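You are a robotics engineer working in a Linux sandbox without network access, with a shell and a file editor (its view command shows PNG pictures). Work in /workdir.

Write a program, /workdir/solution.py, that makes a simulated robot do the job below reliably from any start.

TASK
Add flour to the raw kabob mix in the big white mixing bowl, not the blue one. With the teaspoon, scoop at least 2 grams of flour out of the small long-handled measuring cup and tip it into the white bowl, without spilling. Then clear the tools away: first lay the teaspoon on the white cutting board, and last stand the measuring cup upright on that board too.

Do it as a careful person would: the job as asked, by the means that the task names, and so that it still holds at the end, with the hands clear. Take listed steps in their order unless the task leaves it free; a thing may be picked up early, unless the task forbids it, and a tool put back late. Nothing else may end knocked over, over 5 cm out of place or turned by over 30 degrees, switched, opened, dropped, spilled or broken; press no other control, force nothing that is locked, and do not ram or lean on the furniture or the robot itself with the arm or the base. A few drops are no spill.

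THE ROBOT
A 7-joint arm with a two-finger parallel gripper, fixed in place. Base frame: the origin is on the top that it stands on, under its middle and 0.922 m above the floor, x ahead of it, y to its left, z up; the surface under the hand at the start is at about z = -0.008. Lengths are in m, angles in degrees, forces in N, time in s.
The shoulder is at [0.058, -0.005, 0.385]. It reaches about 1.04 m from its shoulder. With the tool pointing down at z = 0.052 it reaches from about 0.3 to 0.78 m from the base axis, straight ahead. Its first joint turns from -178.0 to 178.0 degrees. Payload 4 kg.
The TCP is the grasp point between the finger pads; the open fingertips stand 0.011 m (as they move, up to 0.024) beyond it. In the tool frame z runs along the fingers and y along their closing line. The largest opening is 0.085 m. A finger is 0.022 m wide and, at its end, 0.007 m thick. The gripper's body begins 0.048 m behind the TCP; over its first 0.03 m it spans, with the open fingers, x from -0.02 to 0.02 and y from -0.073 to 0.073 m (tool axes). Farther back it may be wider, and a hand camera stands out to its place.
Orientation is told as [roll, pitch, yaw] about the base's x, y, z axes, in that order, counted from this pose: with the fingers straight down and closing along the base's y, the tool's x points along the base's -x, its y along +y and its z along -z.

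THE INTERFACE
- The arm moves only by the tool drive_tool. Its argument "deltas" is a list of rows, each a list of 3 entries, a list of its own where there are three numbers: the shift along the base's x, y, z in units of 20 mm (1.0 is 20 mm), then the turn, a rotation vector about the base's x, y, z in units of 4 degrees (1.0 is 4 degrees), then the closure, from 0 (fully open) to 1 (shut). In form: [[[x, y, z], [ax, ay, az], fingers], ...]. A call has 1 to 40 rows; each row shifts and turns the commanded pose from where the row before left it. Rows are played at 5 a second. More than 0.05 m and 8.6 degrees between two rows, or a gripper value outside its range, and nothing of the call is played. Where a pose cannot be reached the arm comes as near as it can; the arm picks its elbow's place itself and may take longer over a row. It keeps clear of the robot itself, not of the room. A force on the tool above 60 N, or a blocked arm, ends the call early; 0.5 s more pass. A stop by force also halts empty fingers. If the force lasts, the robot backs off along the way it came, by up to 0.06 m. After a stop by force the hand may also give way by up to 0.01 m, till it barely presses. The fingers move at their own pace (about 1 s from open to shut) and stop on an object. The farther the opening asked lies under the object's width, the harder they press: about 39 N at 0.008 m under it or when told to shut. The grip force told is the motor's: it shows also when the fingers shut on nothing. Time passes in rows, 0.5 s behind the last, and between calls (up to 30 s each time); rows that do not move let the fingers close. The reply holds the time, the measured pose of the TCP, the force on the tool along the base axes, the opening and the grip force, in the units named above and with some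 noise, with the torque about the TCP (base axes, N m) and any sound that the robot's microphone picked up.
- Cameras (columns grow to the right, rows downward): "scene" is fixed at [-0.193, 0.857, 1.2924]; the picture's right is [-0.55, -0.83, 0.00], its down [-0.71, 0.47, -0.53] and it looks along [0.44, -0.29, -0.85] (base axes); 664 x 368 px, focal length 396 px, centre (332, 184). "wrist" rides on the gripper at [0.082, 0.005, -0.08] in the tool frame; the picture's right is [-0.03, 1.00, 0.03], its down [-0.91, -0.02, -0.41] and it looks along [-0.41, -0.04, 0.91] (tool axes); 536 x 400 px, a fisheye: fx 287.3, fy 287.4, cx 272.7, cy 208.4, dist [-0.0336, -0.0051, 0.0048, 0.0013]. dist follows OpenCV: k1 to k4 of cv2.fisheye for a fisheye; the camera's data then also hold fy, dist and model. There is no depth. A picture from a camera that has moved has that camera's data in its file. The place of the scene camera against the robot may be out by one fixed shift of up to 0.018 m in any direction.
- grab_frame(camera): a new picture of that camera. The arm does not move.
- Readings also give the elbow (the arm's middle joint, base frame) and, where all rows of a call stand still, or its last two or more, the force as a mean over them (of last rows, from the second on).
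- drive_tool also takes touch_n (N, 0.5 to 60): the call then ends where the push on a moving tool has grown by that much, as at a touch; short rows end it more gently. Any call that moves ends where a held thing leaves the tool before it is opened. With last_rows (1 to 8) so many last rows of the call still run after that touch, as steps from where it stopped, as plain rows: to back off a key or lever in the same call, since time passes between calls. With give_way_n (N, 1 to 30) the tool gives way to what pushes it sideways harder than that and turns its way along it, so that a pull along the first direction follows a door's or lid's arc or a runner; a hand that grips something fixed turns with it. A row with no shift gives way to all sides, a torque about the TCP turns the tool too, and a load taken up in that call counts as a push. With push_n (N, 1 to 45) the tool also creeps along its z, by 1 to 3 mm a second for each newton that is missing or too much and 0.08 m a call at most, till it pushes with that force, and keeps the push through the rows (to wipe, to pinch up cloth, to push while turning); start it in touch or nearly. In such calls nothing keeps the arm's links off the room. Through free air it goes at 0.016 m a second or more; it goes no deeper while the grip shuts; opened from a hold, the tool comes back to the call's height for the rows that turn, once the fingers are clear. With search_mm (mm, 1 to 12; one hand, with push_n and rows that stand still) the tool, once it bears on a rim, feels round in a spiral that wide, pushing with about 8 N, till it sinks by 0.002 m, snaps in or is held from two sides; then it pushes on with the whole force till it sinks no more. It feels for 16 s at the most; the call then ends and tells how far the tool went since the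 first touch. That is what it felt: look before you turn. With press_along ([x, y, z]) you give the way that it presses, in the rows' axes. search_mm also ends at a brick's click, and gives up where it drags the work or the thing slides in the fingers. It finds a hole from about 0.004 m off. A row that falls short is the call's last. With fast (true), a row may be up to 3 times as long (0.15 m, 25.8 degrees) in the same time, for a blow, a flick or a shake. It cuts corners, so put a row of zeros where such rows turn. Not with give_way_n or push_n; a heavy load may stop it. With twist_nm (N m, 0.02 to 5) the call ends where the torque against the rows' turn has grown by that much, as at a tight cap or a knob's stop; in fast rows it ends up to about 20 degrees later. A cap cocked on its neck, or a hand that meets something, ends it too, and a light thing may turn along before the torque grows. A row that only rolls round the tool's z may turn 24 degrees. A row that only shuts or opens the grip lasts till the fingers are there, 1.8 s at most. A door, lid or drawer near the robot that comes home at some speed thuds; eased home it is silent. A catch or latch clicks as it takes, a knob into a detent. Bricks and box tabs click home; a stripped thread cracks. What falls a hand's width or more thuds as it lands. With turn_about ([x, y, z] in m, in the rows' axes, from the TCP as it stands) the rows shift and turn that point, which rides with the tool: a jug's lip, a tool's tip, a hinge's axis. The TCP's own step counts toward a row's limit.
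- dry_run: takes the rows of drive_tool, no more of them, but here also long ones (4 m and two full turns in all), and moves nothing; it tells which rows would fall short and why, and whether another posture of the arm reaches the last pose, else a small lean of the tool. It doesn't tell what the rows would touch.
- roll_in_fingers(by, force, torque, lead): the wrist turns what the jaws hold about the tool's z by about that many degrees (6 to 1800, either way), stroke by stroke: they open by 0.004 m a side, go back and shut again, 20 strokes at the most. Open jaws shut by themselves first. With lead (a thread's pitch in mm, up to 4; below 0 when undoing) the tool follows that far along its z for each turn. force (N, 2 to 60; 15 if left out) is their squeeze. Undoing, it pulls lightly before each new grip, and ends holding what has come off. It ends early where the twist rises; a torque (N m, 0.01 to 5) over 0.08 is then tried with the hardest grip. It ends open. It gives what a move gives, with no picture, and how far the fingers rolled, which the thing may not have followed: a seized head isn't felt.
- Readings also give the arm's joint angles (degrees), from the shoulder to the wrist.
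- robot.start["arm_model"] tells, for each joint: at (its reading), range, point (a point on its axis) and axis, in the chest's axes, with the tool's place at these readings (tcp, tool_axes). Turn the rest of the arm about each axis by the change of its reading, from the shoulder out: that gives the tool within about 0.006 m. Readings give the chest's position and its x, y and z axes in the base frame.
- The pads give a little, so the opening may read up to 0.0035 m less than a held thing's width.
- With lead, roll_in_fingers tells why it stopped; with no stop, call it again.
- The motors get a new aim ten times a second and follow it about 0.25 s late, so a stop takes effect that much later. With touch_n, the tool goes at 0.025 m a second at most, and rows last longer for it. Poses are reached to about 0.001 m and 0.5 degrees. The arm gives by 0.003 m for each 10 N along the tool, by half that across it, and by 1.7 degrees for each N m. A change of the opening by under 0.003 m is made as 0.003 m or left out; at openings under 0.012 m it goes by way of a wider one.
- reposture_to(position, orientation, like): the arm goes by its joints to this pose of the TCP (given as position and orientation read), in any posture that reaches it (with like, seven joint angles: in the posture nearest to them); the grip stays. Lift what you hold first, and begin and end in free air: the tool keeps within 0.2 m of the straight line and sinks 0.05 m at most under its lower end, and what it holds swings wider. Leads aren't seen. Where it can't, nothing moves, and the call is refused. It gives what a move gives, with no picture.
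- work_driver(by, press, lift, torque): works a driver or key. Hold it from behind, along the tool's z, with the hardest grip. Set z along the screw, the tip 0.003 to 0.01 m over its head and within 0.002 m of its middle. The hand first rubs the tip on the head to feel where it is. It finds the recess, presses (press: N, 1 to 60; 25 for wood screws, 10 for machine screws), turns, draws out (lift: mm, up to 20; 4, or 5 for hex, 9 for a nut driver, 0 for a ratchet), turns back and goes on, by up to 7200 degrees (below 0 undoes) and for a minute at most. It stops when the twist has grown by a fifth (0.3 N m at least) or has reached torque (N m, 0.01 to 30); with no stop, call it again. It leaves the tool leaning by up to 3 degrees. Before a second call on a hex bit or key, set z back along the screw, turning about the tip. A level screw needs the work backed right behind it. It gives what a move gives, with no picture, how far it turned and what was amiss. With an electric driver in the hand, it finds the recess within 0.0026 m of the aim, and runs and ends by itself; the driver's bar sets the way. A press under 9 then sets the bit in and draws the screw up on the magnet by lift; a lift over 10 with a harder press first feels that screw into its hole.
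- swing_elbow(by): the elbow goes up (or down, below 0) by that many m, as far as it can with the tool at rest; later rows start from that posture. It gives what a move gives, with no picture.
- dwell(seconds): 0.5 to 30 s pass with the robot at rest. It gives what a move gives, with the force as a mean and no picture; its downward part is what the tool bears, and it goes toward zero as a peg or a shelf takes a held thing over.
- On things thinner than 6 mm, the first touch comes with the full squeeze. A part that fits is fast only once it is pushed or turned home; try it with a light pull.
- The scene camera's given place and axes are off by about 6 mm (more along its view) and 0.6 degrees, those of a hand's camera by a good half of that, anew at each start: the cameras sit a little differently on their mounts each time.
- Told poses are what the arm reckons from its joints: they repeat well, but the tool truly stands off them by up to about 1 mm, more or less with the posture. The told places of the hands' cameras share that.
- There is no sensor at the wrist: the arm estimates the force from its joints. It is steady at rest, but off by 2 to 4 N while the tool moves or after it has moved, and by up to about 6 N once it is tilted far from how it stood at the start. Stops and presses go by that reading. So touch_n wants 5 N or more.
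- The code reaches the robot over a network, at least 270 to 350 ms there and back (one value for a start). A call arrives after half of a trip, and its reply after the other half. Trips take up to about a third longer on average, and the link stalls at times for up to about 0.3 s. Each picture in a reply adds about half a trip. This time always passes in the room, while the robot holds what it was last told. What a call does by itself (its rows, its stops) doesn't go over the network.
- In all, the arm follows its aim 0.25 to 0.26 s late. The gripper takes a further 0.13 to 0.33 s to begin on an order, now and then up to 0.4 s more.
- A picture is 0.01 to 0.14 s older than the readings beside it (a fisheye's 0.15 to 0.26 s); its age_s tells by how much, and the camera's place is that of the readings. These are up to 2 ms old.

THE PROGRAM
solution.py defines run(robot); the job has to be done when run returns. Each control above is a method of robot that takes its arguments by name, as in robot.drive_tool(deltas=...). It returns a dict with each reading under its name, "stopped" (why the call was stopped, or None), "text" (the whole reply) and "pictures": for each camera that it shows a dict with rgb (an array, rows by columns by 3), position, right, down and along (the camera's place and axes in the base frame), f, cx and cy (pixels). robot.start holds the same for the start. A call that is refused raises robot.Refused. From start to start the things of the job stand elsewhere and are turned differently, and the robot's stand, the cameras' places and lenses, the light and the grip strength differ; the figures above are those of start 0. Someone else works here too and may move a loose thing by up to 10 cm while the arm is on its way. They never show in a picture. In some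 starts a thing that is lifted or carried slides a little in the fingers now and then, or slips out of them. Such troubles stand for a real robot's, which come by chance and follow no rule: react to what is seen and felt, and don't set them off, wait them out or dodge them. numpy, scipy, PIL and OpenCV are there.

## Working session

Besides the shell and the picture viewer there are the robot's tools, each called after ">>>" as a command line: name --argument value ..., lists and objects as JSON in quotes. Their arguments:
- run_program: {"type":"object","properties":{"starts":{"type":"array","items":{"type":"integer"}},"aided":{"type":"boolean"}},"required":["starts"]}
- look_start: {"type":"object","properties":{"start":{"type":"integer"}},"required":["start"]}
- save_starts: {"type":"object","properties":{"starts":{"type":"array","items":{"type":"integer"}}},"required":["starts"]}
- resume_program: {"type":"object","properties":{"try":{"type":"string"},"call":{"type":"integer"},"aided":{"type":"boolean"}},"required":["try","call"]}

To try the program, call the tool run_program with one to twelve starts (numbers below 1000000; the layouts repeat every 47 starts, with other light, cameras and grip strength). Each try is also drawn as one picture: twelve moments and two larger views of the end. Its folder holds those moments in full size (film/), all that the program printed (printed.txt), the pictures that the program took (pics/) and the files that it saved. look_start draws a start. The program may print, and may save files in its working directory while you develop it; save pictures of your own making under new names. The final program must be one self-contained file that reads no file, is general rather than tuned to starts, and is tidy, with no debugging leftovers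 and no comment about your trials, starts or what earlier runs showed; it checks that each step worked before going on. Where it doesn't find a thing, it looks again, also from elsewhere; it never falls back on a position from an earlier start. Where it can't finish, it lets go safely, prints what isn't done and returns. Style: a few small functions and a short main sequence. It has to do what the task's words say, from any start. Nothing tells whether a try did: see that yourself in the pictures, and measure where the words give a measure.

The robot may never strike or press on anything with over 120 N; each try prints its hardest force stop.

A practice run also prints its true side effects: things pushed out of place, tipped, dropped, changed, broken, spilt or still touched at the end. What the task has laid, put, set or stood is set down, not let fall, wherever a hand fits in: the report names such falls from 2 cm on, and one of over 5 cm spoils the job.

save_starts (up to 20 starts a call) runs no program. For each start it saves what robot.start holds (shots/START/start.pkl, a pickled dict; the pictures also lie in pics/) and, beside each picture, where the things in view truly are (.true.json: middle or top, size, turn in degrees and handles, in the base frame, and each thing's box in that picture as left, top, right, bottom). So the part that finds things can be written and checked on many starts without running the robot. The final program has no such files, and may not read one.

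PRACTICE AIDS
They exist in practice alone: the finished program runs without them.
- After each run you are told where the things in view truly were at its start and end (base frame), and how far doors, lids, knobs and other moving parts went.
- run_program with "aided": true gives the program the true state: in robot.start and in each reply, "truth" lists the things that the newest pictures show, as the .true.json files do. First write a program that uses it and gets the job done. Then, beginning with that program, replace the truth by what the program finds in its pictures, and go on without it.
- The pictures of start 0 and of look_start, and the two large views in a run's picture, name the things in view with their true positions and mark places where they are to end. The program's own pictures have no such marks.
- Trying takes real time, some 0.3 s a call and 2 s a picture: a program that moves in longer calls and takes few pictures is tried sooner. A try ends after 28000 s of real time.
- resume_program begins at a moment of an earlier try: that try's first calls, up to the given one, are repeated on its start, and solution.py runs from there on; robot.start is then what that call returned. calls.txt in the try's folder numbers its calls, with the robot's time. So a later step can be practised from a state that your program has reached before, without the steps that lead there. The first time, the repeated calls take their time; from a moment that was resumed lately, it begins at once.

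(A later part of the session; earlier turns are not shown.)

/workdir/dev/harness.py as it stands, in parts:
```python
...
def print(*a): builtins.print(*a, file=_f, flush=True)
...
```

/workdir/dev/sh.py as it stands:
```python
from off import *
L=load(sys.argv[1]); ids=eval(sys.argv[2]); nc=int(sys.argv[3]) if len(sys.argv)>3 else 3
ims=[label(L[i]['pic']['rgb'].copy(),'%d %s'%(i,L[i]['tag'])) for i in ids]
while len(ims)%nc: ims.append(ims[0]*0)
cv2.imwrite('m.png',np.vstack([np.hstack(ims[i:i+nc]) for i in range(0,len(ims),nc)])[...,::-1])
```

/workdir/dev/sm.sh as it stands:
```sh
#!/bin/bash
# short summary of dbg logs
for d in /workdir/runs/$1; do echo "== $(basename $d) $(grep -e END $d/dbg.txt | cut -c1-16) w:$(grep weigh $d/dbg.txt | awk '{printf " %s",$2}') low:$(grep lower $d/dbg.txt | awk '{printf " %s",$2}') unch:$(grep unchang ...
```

>>> run_program --starts '[27,74,121,26,28,29,30,31]'

```text
start 27: the program ran to its end; ended at 379 s after 152 calls; force stops 0; side effects: pressed on dish door with the arm or base; picture: runs/023_start27/film.png
truly, at the start (base frame, m): teaspoon middle [0.294, 0.398, 0.002], turned 147.0 degrees; measuring cup of flour middle [0.13, 0.268, 0.017], turned 157.0 degrees; mixing bowl middle [0.357, 0.028, 0.051], turned 12.0 degrees; cutting board middle [0.252, 0.727, 0.001], turned -84.0 degrees; piece of red onion middle [0.34, 0.545, 0.014], turned 16.0 degrees; bamboo skewer middle [0.213, 0.525, 0.009], turned 4.0 degrees; piece of red onion middle [0.4, 0.554, 0.014], turned -4.0 degrees; bamboo skewer middle [0.215, 0.532, 0.009], turned 5.0 degrees; bamboo skewer middle [0.209, 0.538, 0.009], turned 6.0 degrees; bamboo skewer middle [0.211, 0.546, 0.009], turned 7.0 degrees; tomato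 wedge middle [0.328, 0.597, 0.02], turned -116.0 degrees; bamboo skewer middle [0.213, 0.553, 0.009], turned 8.0 degrees; tomato wedge middle [0.273, 0.598, 0.02], turned 76.0 degrees; tomato wedge middle [0.366, 0.597, 0.02], turned -109.0 degrees; piece of green pepper middle [0.266, 0.621, 0.019], turned -148.0 degrees; piece of green pepper middle [0.313, 0.647, 0.022], turned -117.0 degrees
truly, at the end (base frame, m): teaspoon middle [0.141, 0.774, 0.014], turned -94.0 degrees; measuring cup of flour middle [0.159, 0.645, 0.028], turned 80.0 degrees; mixing bowl middle [0.357, 0.028, 0.051], turned 12.0 degrees; cutting board middle [0.252, 0.727, 0.001], turned -84.0 degrees; piece of green pepper middle [0.228, 0.629, 0.018], turned -145.0 degrees; bamboo skewer middle [0.213, 0.553, 0.009], turned 8.0 degrees; piece of green pepper middle [0.219, 0.683, 0.015], turned -84.0 degrees; bamboo skewer middle [0.211, 0.546, 0.009], turned 7.0 degrees; bamboo skewer middle [0.209, 0.538, 0.009], turned 6.0 degrees; piece of green pepper middle [0.266, 0.621, 0.019], turned -148.0 degrees; bamboo skewer middle [0.215, 0.532, 0.009], turned 5.0 degrees; bamboo skewer middle [0.213, 0.525, 0.009], turned 4.0 degrees; tomato wedge middle [0.273, 0.598, 0.02], turned 76.0 degrees; piece of green pepper middle [0.271, 0.666, 0.015], turned -109.0 degrees; piece of green pepper middle [0.248, 0.708, 0.019], turned -118.0 degrees; short zucchini piece middle [0.217, 0.744, 0.019], turned 149.0 degrees

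start 74: the program ran to its end; ended at 437 s after 181 calls; force stops 0; side effects: pressed on dish door with the arm or base; picture: runs/023_start74/film.png
truly, at the start (base frame, m): teaspoon middle [0.294, 0.398, 0.002], turned 147.0 degrees; measuring cup of flour middle [0.13, 0.268, 0.017], turned 157.0 degrees; mixing bowl middle [0.357, 0.028, 0.051], turned 12.0 degrees; cutting board middle [0.252, 0.727, 0.001], turned -84.0 degrees; bamboo skewer middle [0.213, 0.525, 0.009], turned 4.0 degrees; bamboo skewer middle [0.215, 0.532, 0.009], turned 5.0 degrees; bamboo skewer middle [0.209, 0.538, 0.009], turned 6.0 degrees; bamboo skewer middle [0.211, 0.546, 0.009], turned 7.0 degrees; bamboo skewer middle [0.213, 0.553, 0.009], turned 8.0 degrees; piece of red onion middle [0.34, 0.545, 0.014], turned 16.0 degrees; tomato wedge middle [0.273, 0.598, 0.02], turned 76.0 degrees; piece of green pepper middle [0.228, 0.629, 0.018], turned -145.0 degrees; piece of green pepper middle [0.266, 0.621, 0.019], turned -148.0 degrees; tomato wedge middle [0.328, 0.597, 0.02], turned -116.0 degrees; piece of red onion middle [0.4, 0.554, 0.014], turned -4.0 degrees; tomato wedge middle [0.366, 0.597, 0.02], turned -109.0 degrees
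truly, at the end (base frame, m): teaspoon middle [0.126, 0.818, 0.014], turned 96.0 degrees; measuring cup of flour middle [0.145, 0.646, 0.028], turned -101.0 degrees; mixing bowl middle [0.357, 0.028, 0.051], turned 12.0 degrees; cutting board middle [0.252, 0.727, 0.001], turned -84.0 degrees; piece of green pepper middle [0.219, 0.683, 0.015], turned -84.0 degrees; short zucchini piece middle [0.217, 0.744, 0.019], turned 149.0 degrees; piece of green pepper middle [0.228, 0.629, 0.018], turned -145.0 degrees; piece of green pepper middle [0.248, 0.709, 0.019], turned -118.0 degrees; piece of green pepper middle [0.264, 0.739, 0.027], turned -131.0 degrees; piece of green pepper middle [0.269, 0.7, 0.015], turned -59.0 degrees; piece of green pepper middle [0.271, 0.666, 0.015], turned -109.0 degrees; piece of green pepper middle [0.266, 0.621, 0.019], turned -148.0 degrees; piece of green pepper middle [0.281, 0.738, 0.021], turned -170.0 degrees; piece of green pepper middle [0.235, 0.784, 0.015], turned -92.0 degrees; tomato wedge middle [0.273, 0.598, 0.02], turned 76.0 degrees; piece of green pepper middle [0.28, 0.765, 0.018], turned -156.0 degrees

start 121: the program ran to its end; ended at 360 s after 131 calls; force stops 0; side effects: none; picture: runs/023_start121/film.png
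truly, at the start (base frame, m): teaspoon middle [0.294, 0.398, 0.002], turned 147.0 degrees; measuring cup of flour middle [0.13, 0.268, 0.017], turned 157.0 degrees; mixing bowl middle [0.357, 0.028, 0.051], turned 12.0 degrees; cutting board middle [0.252, 0.727, 0.001], turned -84.0 degrees; raw kabob mix middle [0.357, 0.028, 0.021]; framed landscape print middle [0.645, 0.064, 0.139], turned -152.0 degrees; small easel middle [0.663, 0.031, 0.13], turned -152.0 degrees; potted orchid middle [0.181, -0.222, 0.49], turned -67.0 degrees
truly, at the end (base frame, m): teaspoon middle [0.13, 0.815, 0.014], turned 100.0 degrees; measuring cup of flour middle [0.145, 0.659, 0.028], turned -97.0 degrees; mixing bowl middle [0.357, 0.028, 0.051], turned 12.0 degrees; cutting board middle [0.252, 0.727, 0.001], turned -84.0 degrees; piece of green pepper middle [0.219, 0.683, 0.015], turned -84.0 degrees; short zucchini piece middle [0.217, 0.744, 0.019], turned 149.0 degrees; piece of green pepper middle [0.248, 0.709, 0.019], turned -118.0 degrees; piece of green pepper middle [0.228, 0.629, 0.018], turned -145.0 degrees; piece of green pepper middle [0.264, 0.739, 0.027], turned -131.0 degrees; piece of green pepper middle [0.269, 0.7, 0.015], turned -59.0 degrees; piece of green pepper middle [0.271, 0.666, 0.015], turned -109.0 degrees; piece of green pepper middle [0.235, 0.784, 0.015], turned -92.0 degrees; piece of green pepper middle [0.281, 0.738, 0.021], turned -170.0 degrees; piece of green pepper middle [0.266, 0.621, 0.019], turned -148.0 degrees; piece of green pepper middle [0.28, 0.765, 0.018], turned -156.0 degrees; tomato wedge middle [0.273, 0.598, 0.02], turned 76.0 degrees

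start 26: the program ran to its end; ended at 305 s after 108 calls; force stops 0; side effects: none; picture: runs/023_start26/film.png
truly, at the start (base frame, m): teaspoon middle [0.53, 0.548, 0.006], turned 111.0 degrees; measuring cup of flour middle [0.472, 0.363, 0.021], turned -160.0 degrees; mixing bowl middle [0.706, 0.273, 0.056], turned 67.0 degrees; cutting board middle [0.221, 0.77, 0.005], turned -39.0 degrees; pillar candle middle [0.732, -0.103, 0.363], turned -40.0 degrees; potted orchid middle [0.812, 0.026, 0.496], turned -24.0 degrees; pastry brush middle [0.425, -0.012, 0.005], turned 145.0 degrees; raw kabob mix middle [0.706, 0.273, 0.025]; bowl of cilantro chutney middle [0.462, -0.198, 0.028], turned -39.0 degrees
truly, at the end (base frame, m): teaspoon middle [0.065, 0.753, 0.017], turned 129.0 degrees; measuring cup of flour middle [0.149, 0.704, 0.032], turned 125.0 degrees; mixing bowl middle [0.707, 0.271, 0.056], turned 68.0 degrees; cutting board middle [0.221, 0.77, 0.005], turned -39.0 degrees; short zucchini piece middle [0.184, 0.758, 0.023], turned -167.0 degrees; piece of green pepper middle [0.228, 0.716, 0.019], turned -42.0 degrees; piece of green pepper middle [0.231, 0.755, 0.023], turned -75.0 degrees; piece of green pepper middle [0.272, 0.683, 0.021], turned -101.0 degrees; piece of green pepper middle [0.222, 0.789, 0.029], turned -87.0 degrees; piece of green pepper middle [0.252, 0.763, 0.019], turned -15.0 degrees; piece of green pepper middle [0.17, 0.8, 0.018], turned -46.0 degrees; piece of green pepper middle [0.277, 0.74, 0.019], turned -64.0 degrees; piece of green pepper middle [0.236, 0.799, 0.024], turned -124.0 degrees; piece of green pepper middle [0.305, 0.704, 0.022], turned -104.0 degrees; piece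 of green pepper middle [0.215, 0.818, 0.021], turned -112.0 degrees; tomato wedge middle [0.327, 0.692, 0.023], turned 121.0 degrees

start 28: the program ran to its end; ended at 272 s after 98 calls; force stops 0; side effects: none; picture: runs/023_start28/film.png
truly, at the start (base frame, m): teaspoon middle [0.425, 0.265, 0.003], turned 152.0 degrees; measuring cup of flour middle [0.661, 0.372, 0.019], turned -4.0 degrees; mixing bowl middle [0.792, 0.12, 0.054], turned -145.0 degrees; cutting board middle [0.349, 0.72, 0.002], turned -47.0 degrees; bamboo skewer middle [0.437, 0.53, 0.009], turned 41.0 degrees; bamboo skewer middle [0.434, 0.537, 0.009], turned 42.0 degrees; bamboo skewer middle [0.425, 0.538, 0.009], turned 43.0 degrees
truly, at the end (base frame, m): teaspoon middle [0.187, 0.718, 0.015], turned 121.0 degrees; measuring cup of flour middle [0.303, 0.608, 0.03], turned -49.0 degrees; mixing bowl middle [0.792, 0.12, 0.054], turned -145.0 degrees; cutting board middle [0.349, 0.72, 0.002], turned -47.0 degrees; short zucchini piece middle [0.309, 0.712, 0.02], turned -175.0 degrees; piece of green pepper middle [0.348, 0.664, 0.016], turned -49.0 degrees; piece of green pepper middle [0.356, 0.702, 0.021], turned -82.0 degrees; piece of green pepper middle [0.386, 0.625, 0.018], turned -109.0 degrees; piece of green pepper middle [0.349, 0.738, 0.029], turned -93.0 degrees; piece of green pepper middle [0.379, 0.709, 0.016], turned -23.0 degrees; piece of green pepper middle [0.3, 0.755, 0.016], turned -56.0 degrees; piece of green pepper middle [0.401, 0.682, 0.016], turned -72.0 degrees; piece of green pepper middle [0.368, 0.747, 0.024], turned -131.0 degrees; piece of green pepper middle [0.424, 0.642, 0.019], turned -111.0 degrees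; piece of green pepper middle [0.349, 0.767, 0.019], turned -120.0 degrees; tomato wedge middle [0.444, 0.628, 0.021], turned 113.0 degrees

start 29: the program ran to its end; ended at 214 s after 81 calls; force stops 0; side effects: none; picture: runs/023_start29/film.png
truly, at the start (base frame, m): teaspoon middle [0.49, 0.394, 0.006], turned 26.0 degrees; measuring cup of flour middle [0.52, 0.31, 0.021], turned -105.0 degrees; mixing bowl middle [0.693, 0.079, 0.055], turned 27.0 degrees; cutting board middle [0.305, 0.702, 0.005], turned -45.0 degrees; bamboo skewer middle [0.396, 0.526, 0.012], turned 43.0 degrees; bamboo skewer middle [0.393, 0.533, 0.012], turned 44.0 degrees; bamboo skewer middle [0.384, 0.534, 0.012], turned 45.0 degrees; bamboo skewer middle [0.381, 0.54, 0.012], turned 46.0 degrees; bamboo skewer middle [0.379, 0.547, 0.012], turned 47.0 degrees; tomato wedge middle [0.398, 0.619, 0.023], turned 115.0 degrees; piece of green pepper middle [0.344, 0.614, 0.02], turned -106.0 degrees; piece of green pepper middle [0.379, 0.632, 0.021], turned -109.0 degrees; piece of red onion middle [0.482, 0.622, 0.017], turned 55.0 degrees; tomato wedge middle [0.442, 0.653, 0.023], turned -78.0 degrees; piece of green pepper middle [0.306, 0.649, 0.019], turned -47.0 degrees; piece of green pepper middle [0.356, 0.668, 0.019], turned -72.0 degrees
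truly, at the end (base frame, m): teaspoon middle [0.158, 0.692, 0.017], turned 125.0 degrees; measuring cup of flour middle [0.265, 0.594, 0.032], turned -44.0 degrees; mixing bowl middle [0.693, 0.079, 0.055], turned 27.0 degrees; cutting board middle [0.305, 0.702, 0.005], turned -45.0 degrees; short zucchini piece middle [0.267, 0.693, 0.023], turned -172.0 degrees; piece of green pepper middle [0.306, 0.649, 0.019], turned -47.0 degrees; piece of green pepper middle [0.316, 0.685, 0.024], turned -78.0 degrees; piece of green pepper middle [0.344, 0.614, 0.02], turned -106.0 degrees; piece of green pepper middle [0.307, 0.719, 0.03], turned -93.0 degrees; piece of green pepper middle [0.334, 0.693, 0.018], turned -20.0 degrees; piece of green pepper middle [0.254, 0.736, 0.018], turned -52.0 degrees; piece of green pepper middle [0.356, 0.668, 0.019], turned -72.0 degrees; piece of green pepper middle [0.321, 0.728, 0.024], turned -128.0 degrees; piece of green pepper middle [0.379, 0.632, 0.021], turned -109.0 degrees; piece of green pepper middle [0.303, 0.747, 0.02], turned -117.0 degrees; tomato wedge middle [0.398, 0.619, 0.023], turned 115.0 degrees

start 30: the program ran to its end; ended at 366 s after 128 calls; force stops 0; side effects: none; picture: runs/023_start30/film.png
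truly, at the start (base frame, m): teaspoon middle [0.55, 0.58, 0.002], turned -126.0 degrees; measuring cup of flour middle [0.548, 0.435, 0.017], turned -137.0 degrees; mixing bowl middle [0.757, 0.246, 0.053], turned 169.0 degrees; cutting board middle [0.296, 0.849, 0.001], turned -39.0 degrees; bamboo skewer middle [0.412, 0.671, 0.008], turned 49.0 degrees; bamboo skewer middle [0.399, 0.678, 0.008], turned 51.0 degrees; bamboo skewer middle [0.408, 0.678, 0.008], turned 50.0 degrees; bamboo skewer middle [0.395, 0.685, 0.008], turned 52.0 degrees; bamboo skewer middle [0.392, 0.691, 0.008], turned 53.0 degrees
truly, at the end (base frame, m): teaspoon middle [0.169, 0.848, 0.014], turned 84.0 degrees; measuring cup of flour middle [0.232, 0.759, 0.029], turned 127.0 degrees; mixing bowl middle [0.757, 0.246, 0.053], turned 169.0 degrees; cutting board middle [0.296, 0.849, 0.001], turned -39.0 degrees; piece of green pepper middle [0.303, 0.793, 0.015], turned -41.0 degrees; piece of green pepper middle [0.348, 0.759, 0.018], turned -100.0 degrees; short zucchini piece middle [0.257, 0.835, 0.019], turned -166.0 degrees; piece of green pepper middle [0.307, 0.834, 0.019], turned -74.0 degrees; bamboo skewer middle [0.392, 0.691, 0.008], turned 53.0 degrees; bamboo skewer middle [0.395, 0.685, 0.008], turned 52.0 degrees; bamboo skewer middle [0.399, 0.678, 0.008], turned 51.0 degrees; piece of green pepper middle [0.383, 0.783, 0.018], turned -103.0 degrees; piece of green pepper middle [0.354, 0.819, 0.015], turned -64.0 degrees; bamboo skewer middle [0.408, 0.678, 0.008], turned 50.0 degrees; piece of green pepper middle [0.328, 0.843, 0.015], turned -14.0 degrees; bamboo skewer middle [0.412, 0.671, 0.008], turned 49.0 degrees

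start 31: the program ran to its end; ended at 1046 s after 430 calls; force stops 0; side effects: teaspoon on the floor; teaspoon was dropped, not set down; picture: runs/023_start31/film.png
truly, at the start (base frame, m): teaspoon middle [0.384, 0.314, 0.006], turned 123.0 degrees; measuring cup of flour middle [0.497, 0.402, 0.021], turned 58.0 degrees; mixing bowl middle [0.588, 0.156, 0.057], turned 158.0 degrees; cutting board middle [0.245, 0.78, 0.005], turned -40.0 degrees; bamboo skewer middle [0.347, 0.604, 0.013], turned 50.0 degrees; bamboo skewer middle [0.36, 0.597, 0.013], turned 48.0 degrees; bamboo skewer middle [0.343, 0.611, 0.013], turned 51.0 degrees; bamboo skewer middle [0.356, 0.604, 0.013], turned 49.0 degrees; bamboo skewer middle [0.34, 0.618, 0.013], turned 52.0 degrees; piece of green pepper middle [0.296, 0.688, 0.022], turned -102.0 degrees; piece of green pepper middle [0.251, 0.723, 0.02], turned -42.0 degrees; tomato wedge middle [0.354, 0.698, 0.025], turned 120.0 degrees; piece of green pepper middle [0.332, 0.711, 0.023], turned -105.0 degrees; piece of green pepper middle [0.303, 0.748, 0.019], turned -65.0 degrees; piece of green pepper middle [0.255, 0.764, 0.024], turned -76.0 degrees; short zucchini piece middle [0.205, 0.767, 0.023], turned -168.0 degrees
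truly, at the end (base frame, m): measuring cup of flour middle [0.195, 0.684, 0.033], turned -16.0 degrees; mixing bowl middle [0.588, 0.156, 0.057], turned 158.0 degrees; cutting board middle [0.245, 0.78, 0.005], turned -40.0 degrees; short zucchini piece middle [0.205, 0.767, 0.023], turned -168.0 degrees; piece of green pepper middle [0.251, 0.723, 0.02], turned -42.0 degrees; piece of green pepper middle [0.255, 0.764, 0.024], turned -76.0 degrees; piece of green pepper middle [0.244, 0.8, 0.03], turned -87.0 degrees; piece of green pepper middle [0.191, 0.813, 0.019], turned -47.0 degrees; piece of green pepper middle [0.296, 0.688, 0.022], turned -102.0 degrees; piece of green pepper middle [0.277, 0.773, 0.02], turned -16.0 degrees; piece of green pepper middle [0.261, 0.812, 0.025], turned -125.0 degrees; piece of green pepper middle [0.239, 0.831, 0.022], turned -112.0 degrees; piece of green pepper middle [0.303, 0.748, 0.019], turned -65.0 degrees; piece of green pepper middle [0.332, 0.711, 0.023], turned -105.0 degrees; tomato wedge middle [0.354, 0.698, 0.025], turned 120.0 degrees; piece of green pepper middle [0.35, 0.766, 0.026], turned -74.0 degrees
```

```bash
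cd /workdir; dev/sm.sh '023*' | cut -c1-230 | uniq | awk '/^==/{n=0} n++<14'; grep -n -A14 "^#8 " runs/023_start31/dbg.txt | cut -c1-170
```

```text
== 023_start121 END 359.8 3.7149 w: 2.31 1.41 low: -0.1 0.1 -0.1 -0.3 0.3 0.4 unch: 0.98 0.91 z: -0.0041 {}
   #1 survey/scan/look_at     REFUSED reposture_to it found no way there; nothing moved
   #19 attempt/add_flour/pour     REFUSED reposture_to it found no way there; nothing moved
== 023_start26 END 304.5 4.8684 w: 2.75 2.12 low: 0.4 -0.5 -0.0 unch: 1.0 0.94 z: -0.0003 {}
   #8 take_spoon/reach_for/insist     check teaspoon False [0.05] (array([0.379, 0.031]), 1.003) 0
   #8 take_spoon/reach_for/insist Trouble: the teaspoon is not where it was
== 023_start27 END 379.3 0.0 w: low: 0.1 0.6 0.9 0.9 2.2 0.7 0.3 5.0 unch: 0.99 0.99 z: -0.0047 {}
   #1 survey/scan/look_at     REFUSED reposture_to it found no way there; nothing moved
   #12 take_spoon/lift/insist     check teaspoon False [0.05] (array([0.328, 0.014]), 0.989) 0
   #12 take_spoon/lift/insist Trouble: the teaspoon is not where it was
   #13 get_ready/seek/look_at     REFUSED reposture_to it found no way there; nothing moved
   #18 take_spoon/lift/insist     STOPPED drive_tool stopped in row 32: the arm was blocked (upper arm on something outside); the commanded pose is now the measured one [22.6, 55.8, -43.3, 111.1, 65.4
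   #18 take_spoon/lift/insist Trouble: stopped in row 32: the arm was blocked (upper arm on something outside); the commanded pose is now the measured one
   #18 take_spoon/lift/insist     STOPPED drive_tool stopped in row 8: the arm was blocked (upper arm on something outside); the commanded pose is now the measured one [24.8, 53.7, -40.6, 110.9, 59.6,
   #18 take_spoon/lift/insist Trouble: stopped in row 8: the arm was blocked (upper arm on something outside); the commanded pose is now the measured one
   #18 take_spoon/lift/insist     STOPPED drive_tool stopped in row 15: the arm was blocked (upper arm on something outside); the commanded pose is now the measured one [23.2, 55.7, -42.0, 110.2, 59.2
   #18 take_spoon/lift/insist Trouble: stopped in row 15: the arm was blocked (upper arm on something outside); the commanded pose is now the measured one
   #18 take_spoon/lift/insist     STOPPED drive_tool stopped in row 9: the arm was blocked (upper arm on something outside); the commanded pose is now the measured one [22.9, 55.9, -42.6, 110.3, 59.3,
   #18 take_spoon/lift/insist Trouble: stopped in row 9: the arm was blocked (upper arm on something outside); the commanded pose is now the measured one
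   #18 take_spoon/lift/insist     STOPPED drive_tool stopped in row 7: the arm was blocked; the commanded pose is now the measured one [22.9, 56.0, -42.7, 110.1, 59.0, 24.4, 11.1]
== 023_start28 END 272.0 4.2938 w: 4.29 low: -0.7 0.3 0.0 1.3 unch: 0.99 0.95 z: -0.0043 {}
   #8 take_spoon/reach_for/insist     check teaspoon False [0.02] (array([ 0.388, -0.249]), 1.002) 0
   #8 take_spoon/reach_for/insist Trouble: the teaspoon is not where it was
== 023_start29 END 213.8 4.6252 w: 4.63 low: 1.0 0.8 0.0 unch: 0.99 0.95 z: -0.0012 {}
== 023_start30 END 366.3 4.6024 w: 2.66 0.57 1.37 low: 0.2 0.3 0.4 -0.7 0.2 unch: 0.98 0.96 z: -0.005 {}
   #20 attempt/add_flour/pour     REFUSED reposture_to it found no way there; nothing moved
== 023_start31 END 1046.1 3.442 w: 2.33 1.12 low: 0.3 -0.1 -1.1 0.4 -1.2 0.2 0.3 0.4 10.2 0.0 -3.7 0.2 0.4 -3.6 0.2 0.1 -3.7 0.1 0.2 0.1 0.3 0.2 0.2 0.1 0.1 0.2 1.0 unch: 0.91 z: -0.0012 {}
   #21 take_spoon/reach_for/insist     check teaspoon False [0.05] (array([ 0.42, -0.24]), 1.012) -1
   #21 take_spoon/reach_for/insist Trouble: the teaspoon is not where it was
   #27 take_spoon/lift/insist     STOPPED drive_tool stopped in row 8: the held thing left the tool; the commanded pose is now the measured one [69.5, 54.0, 5.5, 100.6, 30.5, 47.9, -147.4]
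   #27 take_spoon/lift/insist Trouble: stopped in row 8: the held thing left the tool; the commanded pose is now the measured one
   #33 take_spoon/lift/insist     STOPPED drive_tool stopped in row 8: the held thing left the tool; the commanded pose is now the measured one [69.7, 56.0, 5.3, 94.8, 26.4, 52.6, -147.8]
   #33 take_spoon/lift/insist Trouble: stopped in row 8: the held thing left the tool; the commanded pose is now the measured one
   #38 take_spoon/lift/insist     STOPPED drive_tool stopped in row 7: the held thing left the tool; the commanded pose is now the measured one [69.8, 57.8, 3.9, 91.7, 25.6, 54.8, -149.3]
   #38 take_spoon/lift/insist Trouble: stopped in row 7: the held thing left the tool; the commanded pose is now the measured one
   #45 add_flour/turn_spoon/put_down     check teaspoon False [0.08] (array([ 0.42, -0.24]), 1.01) 11
   #50 take_spoon/lift/insist     STOPPED drive_tool stopped in row 7: the held thing left the tool; the commanded pose is now the measured one [67.0, 30.1, 1.2, 109.0, 45.7, 45.5, -115.5]
   #50 take_spoon/lift/insist     TEXT drive_tool heard: thud [67.0, 30.1, 1.2, 109.0, 45.7, 45.5, -115.5]
   #50 take_spoon/lift/insist Trouble: stopped in row 7: the held thing left the tool; the commanded pose is now the measured one
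   #54 take_spoon/reach_for/insist Trouble: no surface was felt
== 023_start74 END 437.2 0.0 w: low: -1.4 2.7 -0.3 2.8 0.2 2.6 0.7 -0.5 unch: 0.99 0.98 z: -0.0069 {}
   #1 survey/scan/look_at     REFUSED reposture_to it found no way there; nothing moved
   #11 take_spoon/reach_for/insist     check teaspoon False [-0.] (array([0.334, 0.021]), 0.997) 0
   #11 take_spoon/reach_for/insist Trouble: the teaspoon is not where it was
   #12 get_ready/seek/look_at     REFUSED reposture_to it found no way there; nothing moved
   #16 take_spoon/lift/insist     STOPPED drive_tool stopped in row 32: the arm was blocked (upper arm on something outside); the commanded pose is now the measured one [20.1, 55.0, -43.7, 114.6, 68.1
   #16 take_spoon/lift/insist Trouble: stopped in row 32: the arm was blocked (upper arm on something outside); the commanded pose is now the measured one
   #16 take_spoon/lift/insist     STOPPED drive_tool stopped in row 7: the arm was blocked (upper arm on something outside); the commanded pose is now the measured one [22.1, 53.1, -40.8, 114.4, 62.7,
   #16 take_spoon/lift/insist Trouble: stopped in row 7: the arm was blocked (upper arm on something outside); the commanded pose is now the measured one
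   #16 take_spoon/lift/insist     STOPPED drive_tool stopped in row 16: the arm was blocked (upper arm on something outside); the commanded pose is now the measured one [20.1, 54.9, -42.2, 114.0, 62.1
   #16 take_spoon/lift/insist Trouble: stopped in row 16: the arm was blocked (upper arm on something outside); the commanded pose is now the measured one
   #16 take_spoon/lift/insist     STOPPED drive_tool stopped in row 16: the arm was blocked (upper arm on something outside); the commanded pose is now the measured one [21.8, 53.4, -39.7, 114.0, 56.5
   #16 take_spoon/lift/insist Trouble: stopped in row 16: the arm was blocked (upper arm on something outside); the commanded pose is now the measured one
   #16 take_spoon/lift/insist     STOPPED drive_tool stopped in row 19: the arm was blocked; the commanded pose is now the measured one [26.9, 55.1, -30.2, 115.6, 60.6, 11.6, 7.0]
15:#8 take_spoon/reach_for/insist 75.3 [ 19  52  -5 106 -42  36 138] 0.0851
16-    check teaspoon True [0.35] (array([ 0.416, -0.249]), 1.007) 1
17-    lower 0.3
18-#9 take_spoon/lift/insist 84.0 [ 17  60  -9 104 -44  29 142] 0.0241
19-    check teaspoon True [0.33] (array([ 0.416, -0.249]), 1.007) -1
20-    best scoop room 25 [[-27.0, 71.0, -46.0], [48.0, 47.0, -134.0]]
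21-#10 attempt/add_flour/scoop 103.0 [ 31  58   0  69 -27  71 -46] 0.0073
22-    hold [0.45] [ 2.3  0.8 -0.3] [-0.7  3.5 -1. ] None None
23-#11 add_flour/scoop/insist 103.0 [ 31  58   0  69 -27  71 -46] 0.0073
24-    check measuring cup True [0.41] (array([ 0.451, -0.144]), 1.007) 0
25-    best way_to_pour room 27 [[42.0, 55.0, -123.0], [30.0, 105.0, 27.0]]
26-#12 attempt/add_flour/pour 124.3 [ 72  53  47  99  -4  36 -81] 0.0073
27-    hold [0.39] [ 2.8  0.5 -0.7] [-1.3  4.5 -1.1] None None
28-    check white bowl True [0.32] (array([ 0.674, -0.248]), 0.997) 0
29-    best way_to_pour room 31 [[48.0, 48.0, -125.0], [30.0, 103.0, 25.0]]
```

```bash
cd /workdir && sed -n '29,165p' runs/023_start31/dbg.txt | grep -v look_at | cut -c1-150
```

```text
    best way_to_pour room 31 [[48.0, 48.0, -125.0], [30.0, 103.0, 25.0]]
#13 attempt/add_flour/pour 126.6 [ 73  52  47 101  -5  36 -81] 0.0073
    hold [0.39] [ 2.4  0.4 -0.9] [-1.2  5.1 -1.4] None None
    check white bowl True [0.33] (array([ 0.675, -0.247]), 0.997) 0
#14 attempt/add_flour/pour 141.2 [ 72  51  45 101  -2  35 -83] 0.0066
    weigh 2.33
    best scoop room 22 [[-63.0, 28.0, -73.0], [22.0, 89.0, -138.0]]
#15 attempt/add_flour/scoop 148.7 [ 24  48 -10  99 -52  23 -81] 0.0063
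    hold [0.41] [10.3  0.4 -0.8] [-0.   5.2 -1.4] None None
#16 add_flour/scoop/insist 148.7 [ 24  48 -10  99 -52  23 -81] 0.0063
    check measuring cup True [0.49] (array([ 0.454, -0.142]), 1.007) 0
    best way_to_pour room 18 [[22.0, 94.0, -135.0], [-72.0, 55.0, -30.0]]
#17 attempt/add_flour/pour 170.7 [  46   69   40   47  -12   92 -124] 0.0063
    hold [0.39] [13.   0.  -1.4] [ 0.7  6.8 -1.9] None None
    check white bowl True [0.35] (array([ 0.68 , -0.236]), 0.997) 0
    best way_to_pour room 24 [[25.0, 80.0, -134.0], [40.0, 89.0, 32.0]]
#18 attempt/add_flour/pour 176.9 [ 62  42  35 114  17  16 -76] 0.0059
    hold [0.55] [18.9 -0.4 -0.1] [ 1.5  4.8 -1.9] None None
    check white bowl True [0.33] (array([ 0.678, -0.247]), 0.997) 0
#19 attempt/add_flour/pour 191.6 [ 62  42  34 114  19  16 -77] 0.0059
    weigh 1.12
    best turn_spoon room 17 [[32.0, 50.0, -138.0], [36.0, 51.0, -149.0]]
    lower -0.1
#20 add_flour/turn_spoon/put_down 210.1 [  79   58   32   94   -4   44 -108] 0.0851
    check teaspoon True [0.27] (array([ 0.42, -0.24]), 1.012) -1
    best take_spoon room 17 [[35.0, 54.0, -145.0], [37.0, 50.0, -149.0]]
#21 take_spoon/reach_for/insist 216.8 [  67   57    4   91   32   53 -142] 0.0851
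    check teaspoon False [0.05] (array([ 0.42, -0.24]), 1.012) -1
Trouble: the teaspoon is not where it was
    spot teaspoon True [0.38 0.16 0.16] (array([ 0.419, -0.293]), 1.007) -1
    best take_spoon room 17 [[36.0, 49.0, -152.0], [40.0, 45.0, -157.0]]
#25 take_spoon/reach_for/insist 258.1 [  69   54    4  101   33   48 -148] 0.0851
    check teaspoon True [0.34] (array([ 0.419, -0.293]), 1.005) -7
    lower -1.1
#26 take_spoon/level_spoon/insist 268.0 [  69   54    5  101   31   48 -147] 0.0504
    check teaspoon True [0.3] (array([ 0.418, -0.295]), 1.015) 1
    lower 0.4
#27 take_spoon/lift/insist 276.4 [  70   62    6   99   32   43 -151] 0.0245
    check teaspoon True [0.29] (array([ 0.417, -0.295]), 1.027) 0
    STOPPED drive_tool stopped in row 8: the held thing left the tool; the commanded pose is now the measured one [69.5, 54.0, 5.5, 100.6, 30.5, 47.9,
Trouble: stopped in row 8: the held thing left the tool; the commanded pose is now the measured one
    spot teaspoon True [0.26 0.16 0.16] (array([ 0.404, -0.281]), 1.006) 0
    best take_spoon room 17 [[31.0, 55.0, -151.0], [33.0, 50.0, -155.0]]
#31 take_spoon/reach_for/insist 323.8 [  68   56    4   95   28   53 -148] 0.0851
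    check teaspoon True [0.32] (array([ 0.403, -0.281]), 1.009) -10
    lower -1.2
#32 take_spoon/level_spoon/insist 333.9 [  69   56    5   94   27   53 -148] 0.05
    check teaspoon True [0.24] (array([ 0.402, -0.284]), 1.011) 0
    lower 0.2
#33 take_spoon/lift/insist 342.2 [  70   63    6   93   28   48 -151] 0.0241
    check teaspoon True [0.27] (array([ 0.403, -0.284]), 1.016) -2
    STOPPED drive_tool stopped in row 8: the held thing left the tool; the commanded pose is now the measured one [69.7, 56.0, 5.3, 94.8, 26.4, 52.6, 
Trouble: stopped in row 8: the held thing left the tool; the commanded pose is now the measured one
    spot teaspoon True [0.35 0.18 0.17] (array([ 0.387, -0.279]), 1.012) -2
    best take_spoon room 17 [[29.0, 57.0, -152.0], [31.0, 52.0, -155.0]]
#37 take_spoon/reach_for/insist 389.6 [  70   57    4   92   26   56 -149] 0.0851
    check teaspoon True [0.33] (array([ 0.387, -0.278]), 1.019) -2
    lower 0.3
#38 take_spoon/lift/insist 398.4 [  70   64    4   90   26   51 -152] 0.0241
    check teaspoon True [0.3] (array([ 0.386, -0.278]), 1.014) -3
    STOPPED drive_tool stopped in row 7: the held thing left the tool; the commanded pose is now the measured one [69.8, 57.8, 3.9, 91.7, 25.6, 54.8, 
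Trouble: stopped in row 7: the held thing left the tool; the commanded pose is now the measured one
    spot teaspoon True [0.31 0.19 0.19] (array([ 0.368, -0.279]), 0.999) -3
    best take_spoon room 17 [[29.0, 57.0, -152.0], [31.0, 52.0, -155.0]]
#42 take_spoon/reach_for/insist 446.4 [  73   56    4   92   26   56 -149] 0.0847
    check teaspoon True [0.28] (array([ 0.369, -0.279]), 1.0) 6
    lower 0.4
#43 take_spoon/lift/insist 455.6 [  73   64    4   91   28   50 -152] 0.0241
    check teaspoon True [0.35] (array([ 0.368, -0.279]), 1.01) 11
    best scoop room 25 [[-31.0, 57.0, -61.0], [36.0, 68.0, -135.0]]
#44 attempt/add_flour/scoop 469.8 [ 31  54  -1  78 -30  57 -62] 0.0024
    hold [0.14] [ 0.7 -0.   1.3] [-0.2 -0.1 -0. ] None None
    best turn_spoon room 17 [[34.0, 55.0, -145.0], [36.0, 51.0, -149.0]]
    lower 10.2
#45 add_flour/turn_spoon/put_down 490.1 [  85   61   36   91   -3   49 -114] 0.0851
    check teaspoon False [0.08] (array([ 0.42, -0.24]), 1.01) 11
    spot teaspoon True [0.26 0.16 0.15] (array([ 0.42, -0.22]), 0.993) 11
    best take_spoon room 17 [[70.0, 34.0, -149.0], [80.0, 32.0, -160.0]]
#49 take_spoon/reach_for/insist 525.5 [  74   52   10  112   62   27 -142] 0.0851
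    check teaspoon True [0.35] (array([ 0.422, -0.219]), 0.968) 2
    lower 0.0
#50 take_spoon/lift/insist 534.3 [  78   60   17  111   67   18 -151] 0.0245
    check teaspoon True [0.35] (array([ 0.422, -0.219]), 0.951) -6
    best scoop room 24 [[-18.0, 77.0, -35.0], [80.0, 36.0, -151.0]]
    STOPPED drive_tool stopped in row 7: the held thing left the tool; the commanded pose is now the measured one [67.0, 30.1, 1.2, 109.0, 45.7, 45.5,
    TEXT drive_tool heard: thud [67.0, 30.1, 1.2, 109.0, 45.7, 45.5, -115.5]
Trouble: stopped in row 7: the held thing left the tool; the commanded pose is now the measured one
    spot teaspoon True [0.41 0.18 0.17] (array([ 0.372, -0.249]), 1.004) -6
    best take_spoon room 17 [[58.0, 39.0, -149.0], [65.0, 35.0, -159.0]]
#54 take_spoon/reach_for/insist 580.5 [  80   52    8  110   51   34 -143] 0.0851
    check teaspoon True [0.29] (array([ 0.372, -0.249]), 0.978) -10
Trouble: no surface was felt
    TEXT drive_tool heard: thud [83.3, 53.4, 6.0, 107.4, 47.1, 37.0, -145.4]
    best take_spoon room 17 [[56.0, 39.0, -149.0], [63.0, 36.0, -158.0]]
#55 take_spoon/reach_for/insist 599.8 [  79   52    7  109   50   35 -143] 0.0851
    check teaspoon False [0.03] (array([ 0.372, -0.249]), 0.978) -10
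Trouble: the teaspoon is not where it was
    spot teaspoon True [0.22 0.21 0.2 ] (array([ 0.342, -0.264]), 0.994) -10
    best take_spoon room 19 [[-14.0, -25.0, -1.0], [-11.0, -35.0, -5.0]]
#59 take_spoon/reach_for/insist 639.0 [ 89  53  43 137  45 -35 -67] 0.0851
    check teaspoon True [0.2] (array([ 0.342, -0.264]), 0.977) 16
    lower -3.7
#60 take_spoon/level_spoon/insist 649.2 [ 88  53  42 137  44 -36 -64] 0.0504
    check teaspoon True [0.18] (array([ 0.342, -0.263]), 0.965) 7
    lower 0.2
#61 take_spoon/lift/insist 657.7 [ 88  65  40 135  36 -44 -63] 0.0245
    check teaspoon True [0.17] (array([ 0.342, -0.26 ]), 0.974) -8
Trouble: the fingers are empty
    best take_spoon room 18 [[-15.0, -33.0, -3.0], [-12.0, -43.0, -7.0]]
#62 take_spoon/reach_for/insist 677.5 [ 45  50 -20 138 -33 -40  20] 0.0851
    check teaspoon True [0.21] (array([ 0.341, -0.264]), 0.966) 3
    lower 0.4
#63 take_spoon/lift/insist 686.3 [ 44  62 -19 137 -26 -49  17] 0.0241
    check teaspoon True [0.17] (array([ 0.342, -0.264]), 0.947) 9
Trouble: the fingers are empty
    best take_spoon room 19 [[-13.0, -25.0, -1.0], [-10.0, -35.0, -4.0]]
```

```bash
cd /workdir/dev && python3 sh.py 023_start31 '[21,25,27,33,38,43,44,45,50]' 3
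```

```text
(no output)
```

View /workdir/dev/m.png

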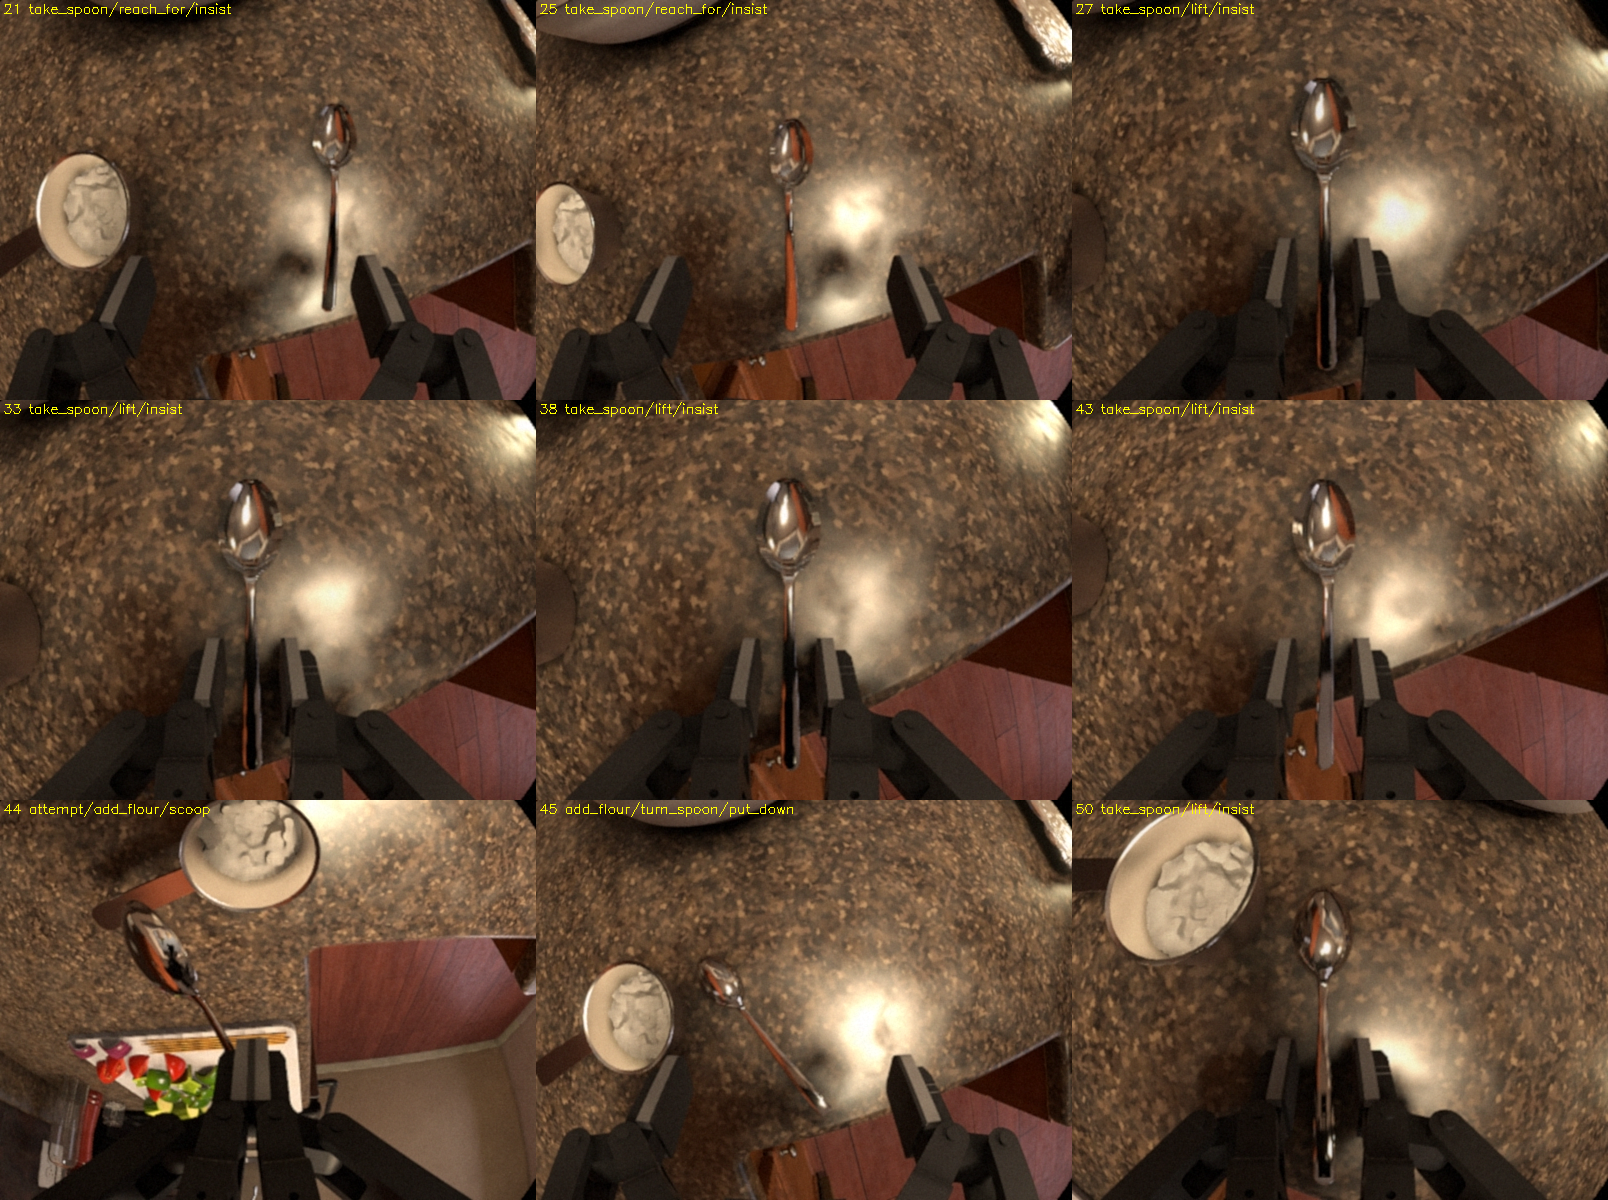

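```bash
cd /workdir && grep -n -B1 -A4 -e " 276.4 s" -e " 276.7 s" -e " 342.2 s" -e " 398.4 s" runs/023_start31/calls.txt; cat > solution.py <<'E'
def run(robot):
    r = robot.drive_tool(deltas=[[[0,0,0],[0,0,0],1]]*2); print('shut', r['finger_gap'], r['gripper_force'], r['force'], r['position'])
    r = robot.drive_tool(deltas=[[[0,0,.375],[0,0,0],1]]*8); print('lift', r['finger_gap'], r['stopped'], r['position'])
    r = robot.drive_tool(deltas=[[[0,0,.1],[0,0,0],1]]*8); print('lift', r['finger_gap'], r['stopped'], r['position'])
    robot.grab_frame(camera='wrist')
E
```

```text
96-96 275.3 s drive_tool
97:97 276.4 s drive_tool
98:98 276.7 s grab_frame
99-99 279.0 s drive_tool
100-100 281.5 s drive_tool
101-101 282.7 s drive_tool
102-102 284.5 s drive_tool
--
122-122 341.2 s drive_tool
123:123 342.2 s drive_tool
124-124 342.5 s grab_frame
125-125 344.8 s drive_tool
126-126 347.0 s drive_tool
127-127 348.2 s drive_tool
--
143-143 397.4 s drive_tool
144:144 398.4 s drive_tool
145-145 398.7 s grab_frame
146-146 401.0 s drive_tool
147-147 403.0 s drive_tool
148-148 404.2 s drive_tool
```

>>> resume_program --try "023_start31" --call 98 --aided true

```text
start 31: the program ran to its end; ended at 284 s after 4 calls; force stops 0; side effects: none; picture: runs/024_start31/film.png
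truly, at the start (base frame, m): teaspoon middle [0.384, 0.314, 0.006], turned 123.0 degrees; measuring cup of flour middle [0.497, 0.402, 0.021], turned 58.0 degrees; mixing bowl middle [0.588, 0.156, 0.057], turned 158.0 degrees; cutting board middle [0.245, 0.78, 0.005], turned -40.0 degrees; bamboo skewer middle [0.347, 0.604, 0.013], turned 50.0 degrees; bamboo skewer middle [0.36, 0.597, 0.013], turned 48.0 degrees; bamboo skewer middle [0.343, 0.611, 0.013], turned 51.0 degrees; bamboo skewer middle [0.356, 0.604, 0.013], turned 49.0 degrees; bamboo skewer middle [0.34, 0.618, 0.013], turned 52.0 degrees; piece of green pepper middle [0.296, 0.688, 0.022], turned -102.0 degrees; piece of green pepper middle [0.251, 0.723, 0.02], turned -42.0 degrees; tomato wedge middle [0.354, 0.698, 0.025], turned 120.0 degrees; piece of green pepper middle [0.332, 0.711, 0.023], turned -105.0 degrees; piece of green pepper middle [0.303, 0.748, 0.019], turned -65.0 degrees; piece of green pepper middle [0.255, 0.764, 0.024], turned -76.0 degrees; short zucchini piece middle [0.205, 0.767, 0.023], turned -168.0 degrees
truly, at the end (base frame, m): teaspoon middle [0.349, 0.296, 0.006], turned -59.0 degrees; measuring cup of flour middle [0.498, 0.404, 0.021], turned 61.0 degrees; mixing bowl middle [0.588, 0.156, 0.057], turned 158.0 degrees; cutting board middle [0.245, 0.78, 0.005], turned -40.0 degrees; raw kabob mix middle [0.588, 0.155, 0.025]; bamboo skewer middle [0.36, 0.597, 0.013], turned 48.0 degrees; bamboo skewer middle [0.347, 0.604, 0.013], turned 50.0 degrees; bamboo skewer middle [0.356, 0.604, 0.013], turned 49.0 degrees; bamboo skewer middle [0.343, 0.611, 0.013], turned 51.0 degrees; bamboo skewer middle [0.34, 0.618, 0.013], turned 52.0 degrees; pastry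 brush middle [0.458, -0.054, 0.004], turned 141.0 degrees; piece of green pepper middle [0.296, 0.688, 0.022], turned -102.0 degrees; tomato wedge middle [0.354, 0.698, 0.025], turned 120.0 degrees; piece of green pepper middle [0.332, 0.711, 0.023], turned -105.0 degrees; piece of red onion middle [0.445, 0.708, 0.019], turned 60.0 degrees; piece of green pepper middle [0.251, 0.723, 0.02], turned -42.0 degrees
shut 0.0073 75.4 [0.1, 0.9, -1.5] [0.3427, 0.2982, 0.0257]
lift 0.0 stopped in row 8: the held thing left the tool; the commanded pose is now the measured one [0.3425, 0.2977, 0.0857]
lift 0.0 None [0.3426, 0.2975, 0.1016]
```

```bash
cd /workdir && cat > solution.py <<'E'
def show(robot, tag):
    r = robot.grab_frame(camera='wrist')
    t = [t for t in r['truth'] if t['name']=='teaspoon']
    print(tag, r['time_s'], r['finger_gap'], r['gripper_force'], r['position'][2], t and (t[0]['centre'], t[0].get('tilt'), t[0].get('yaw')))
def run(robot):
    show(robot,'open')
    r = robot.drive_tool(deltas=[[[0,0,0],[0,0,0],1]]*2); show(robot,'shut')
    for k in range(9):
        r = robot.drive_tool(deltas=[[[0,0,.375],[0,0,0],1]]); show(robot,'up%d %s'%(k,bool(r['stopped'])))
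E
```

```text
(no output)
```

>>> resume_program --try "023_start31" --call 98 --aided true

```text
start 31: the program crashed; ended at 277 s after 1 calls; force stops 0; side effects: the hand isn't clear of teaspoon; picture: runs/025_start31/film.png
truly, at the start (base frame, m): teaspoon middle [0.384, 0.314, 0.006], turned 123.0 degrees; measuring cup of flour middle [0.497, 0.402, 0.021], turned 58.0 degrees; mixing bowl middle [0.588, 0.156, 0.057], turned 158.0 degrees; cutting board middle [0.245, 0.78, 0.005], turned -40.0 degrees; bamboo skewer middle [0.347, 0.604, 0.013], turned 50.0 degrees; bamboo skewer middle [0.36, 0.597, 0.013], turned 48.0 degrees; bamboo skewer middle [0.343, 0.611, 0.013], turned 51.0 degrees; bamboo skewer middle [0.356, 0.604, 0.013], turned 49.0 degrees; bamboo skewer middle [0.34, 0.618, 0.013], turned 52.0 degrees; piece of green pepper middle [0.296, 0.688, 0.022], turned -102.0 degrees; piece of green pepper middle [0.251, 0.723, 0.02], turned -42.0 degrees; tomato wedge middle [0.354, 0.698, 0.025], turned 120.0 degrees; piece of green pepper middle [0.332, 0.711, 0.023], turned -105.0 degrees; piece of green pepper middle [0.303, 0.748, 0.019], turned -65.0 degrees; piece of green pepper middle [0.255, 0.764, 0.024], turned -76.0 degrees; short zucchini piece middle [0.205, 0.767, 0.023], turned -168.0 degrees
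truly, at the end (base frame, m): teaspoon middle [0.355, 0.279, 0.006], turned -57.0 degrees; measuring cup of flour middle [0.498, 0.404, 0.021], turned 61.0 degrees; mixing bowl middle [0.588, 0.156, 0.057], turned 158.0 degrees; cutting board middle [0.245, 0.78, 0.005], turned -40.0 degrees; bamboo skewer middle [0.36, 0.597, 0.013], turned 48.0 degrees; bamboo skewer middle [0.347, 0.604, 0.013], turned 50.0 degrees; bamboo skewer middle [0.356, 0.604, 0.013], turned 49.0 degrees; bamboo skewer middle [0.343, 0.611, 0.013], turned 51.0 degrees; bamboo skewer middle [0.34, 0.618, 0.013], turned 52.0 degrees; pastry brush middle [0.458, -0.054, 0.004], turned 141.0 degrees; piece of green pepper middle [0.296, 0.688, 0.022], turned -102.0 degrees; tomato wedge middle [0.354, 0.698, 0.025], turned 120.0 degrees; piece of green pepper middle [0.332, 0.711, 0.023], turned -105.0 degrees; piece of red onion middle [0.445, 0.708, 0.019], turned 60.0 degrees; piece of green pepper middle [0.251, 0.723, 0.02], turned -42.0 degrees; tomato wedge middle [0.398, 0.739, 0.025], turned -72.0 degrees
Traceback (most recent call last):
  File "solution.py", line 6, in run
    show(robot,'open')
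    ~~~~^^^^^^^^^^^^^^
  File "solution.py", line 4, in show
    print(tag, r['time_s'], r['finger_gap'], r['gripper_force'], r['position'][2], t and (t[0]['centre'], t[0].get('tilt'), t[0].get('yaw')))
               ~^^^^^^^^^^
KeyError: 'time_s'
```

```bash
cd /workdir && cat > solution.py <<'E'
def show(robot, tag, r):
    t = [t for t in robot.grab_frame(camera='wrist')['truth'] if t['name']=='teaspoon']
    print(tag, r['time_s'], r['finger_gap'], r['gripper_force'], r['position'][2], t and (t[0]['centre'], t[0].get('tilt'), t[0].get('yaw')))
def run(robot):
    r = robot.drive_tool(deltas=[[[0,0,0],[0,0,0],1]]*2); show(robot,'shut',r)
    for k in range(10):
        r = robot.drive_tool(deltas=[[[0,0,.375],[0,0,0],1]]); show(robot,'up%d %s'%(k,bool(r['stopped'])),r)
E
```

```text
(no output)
```

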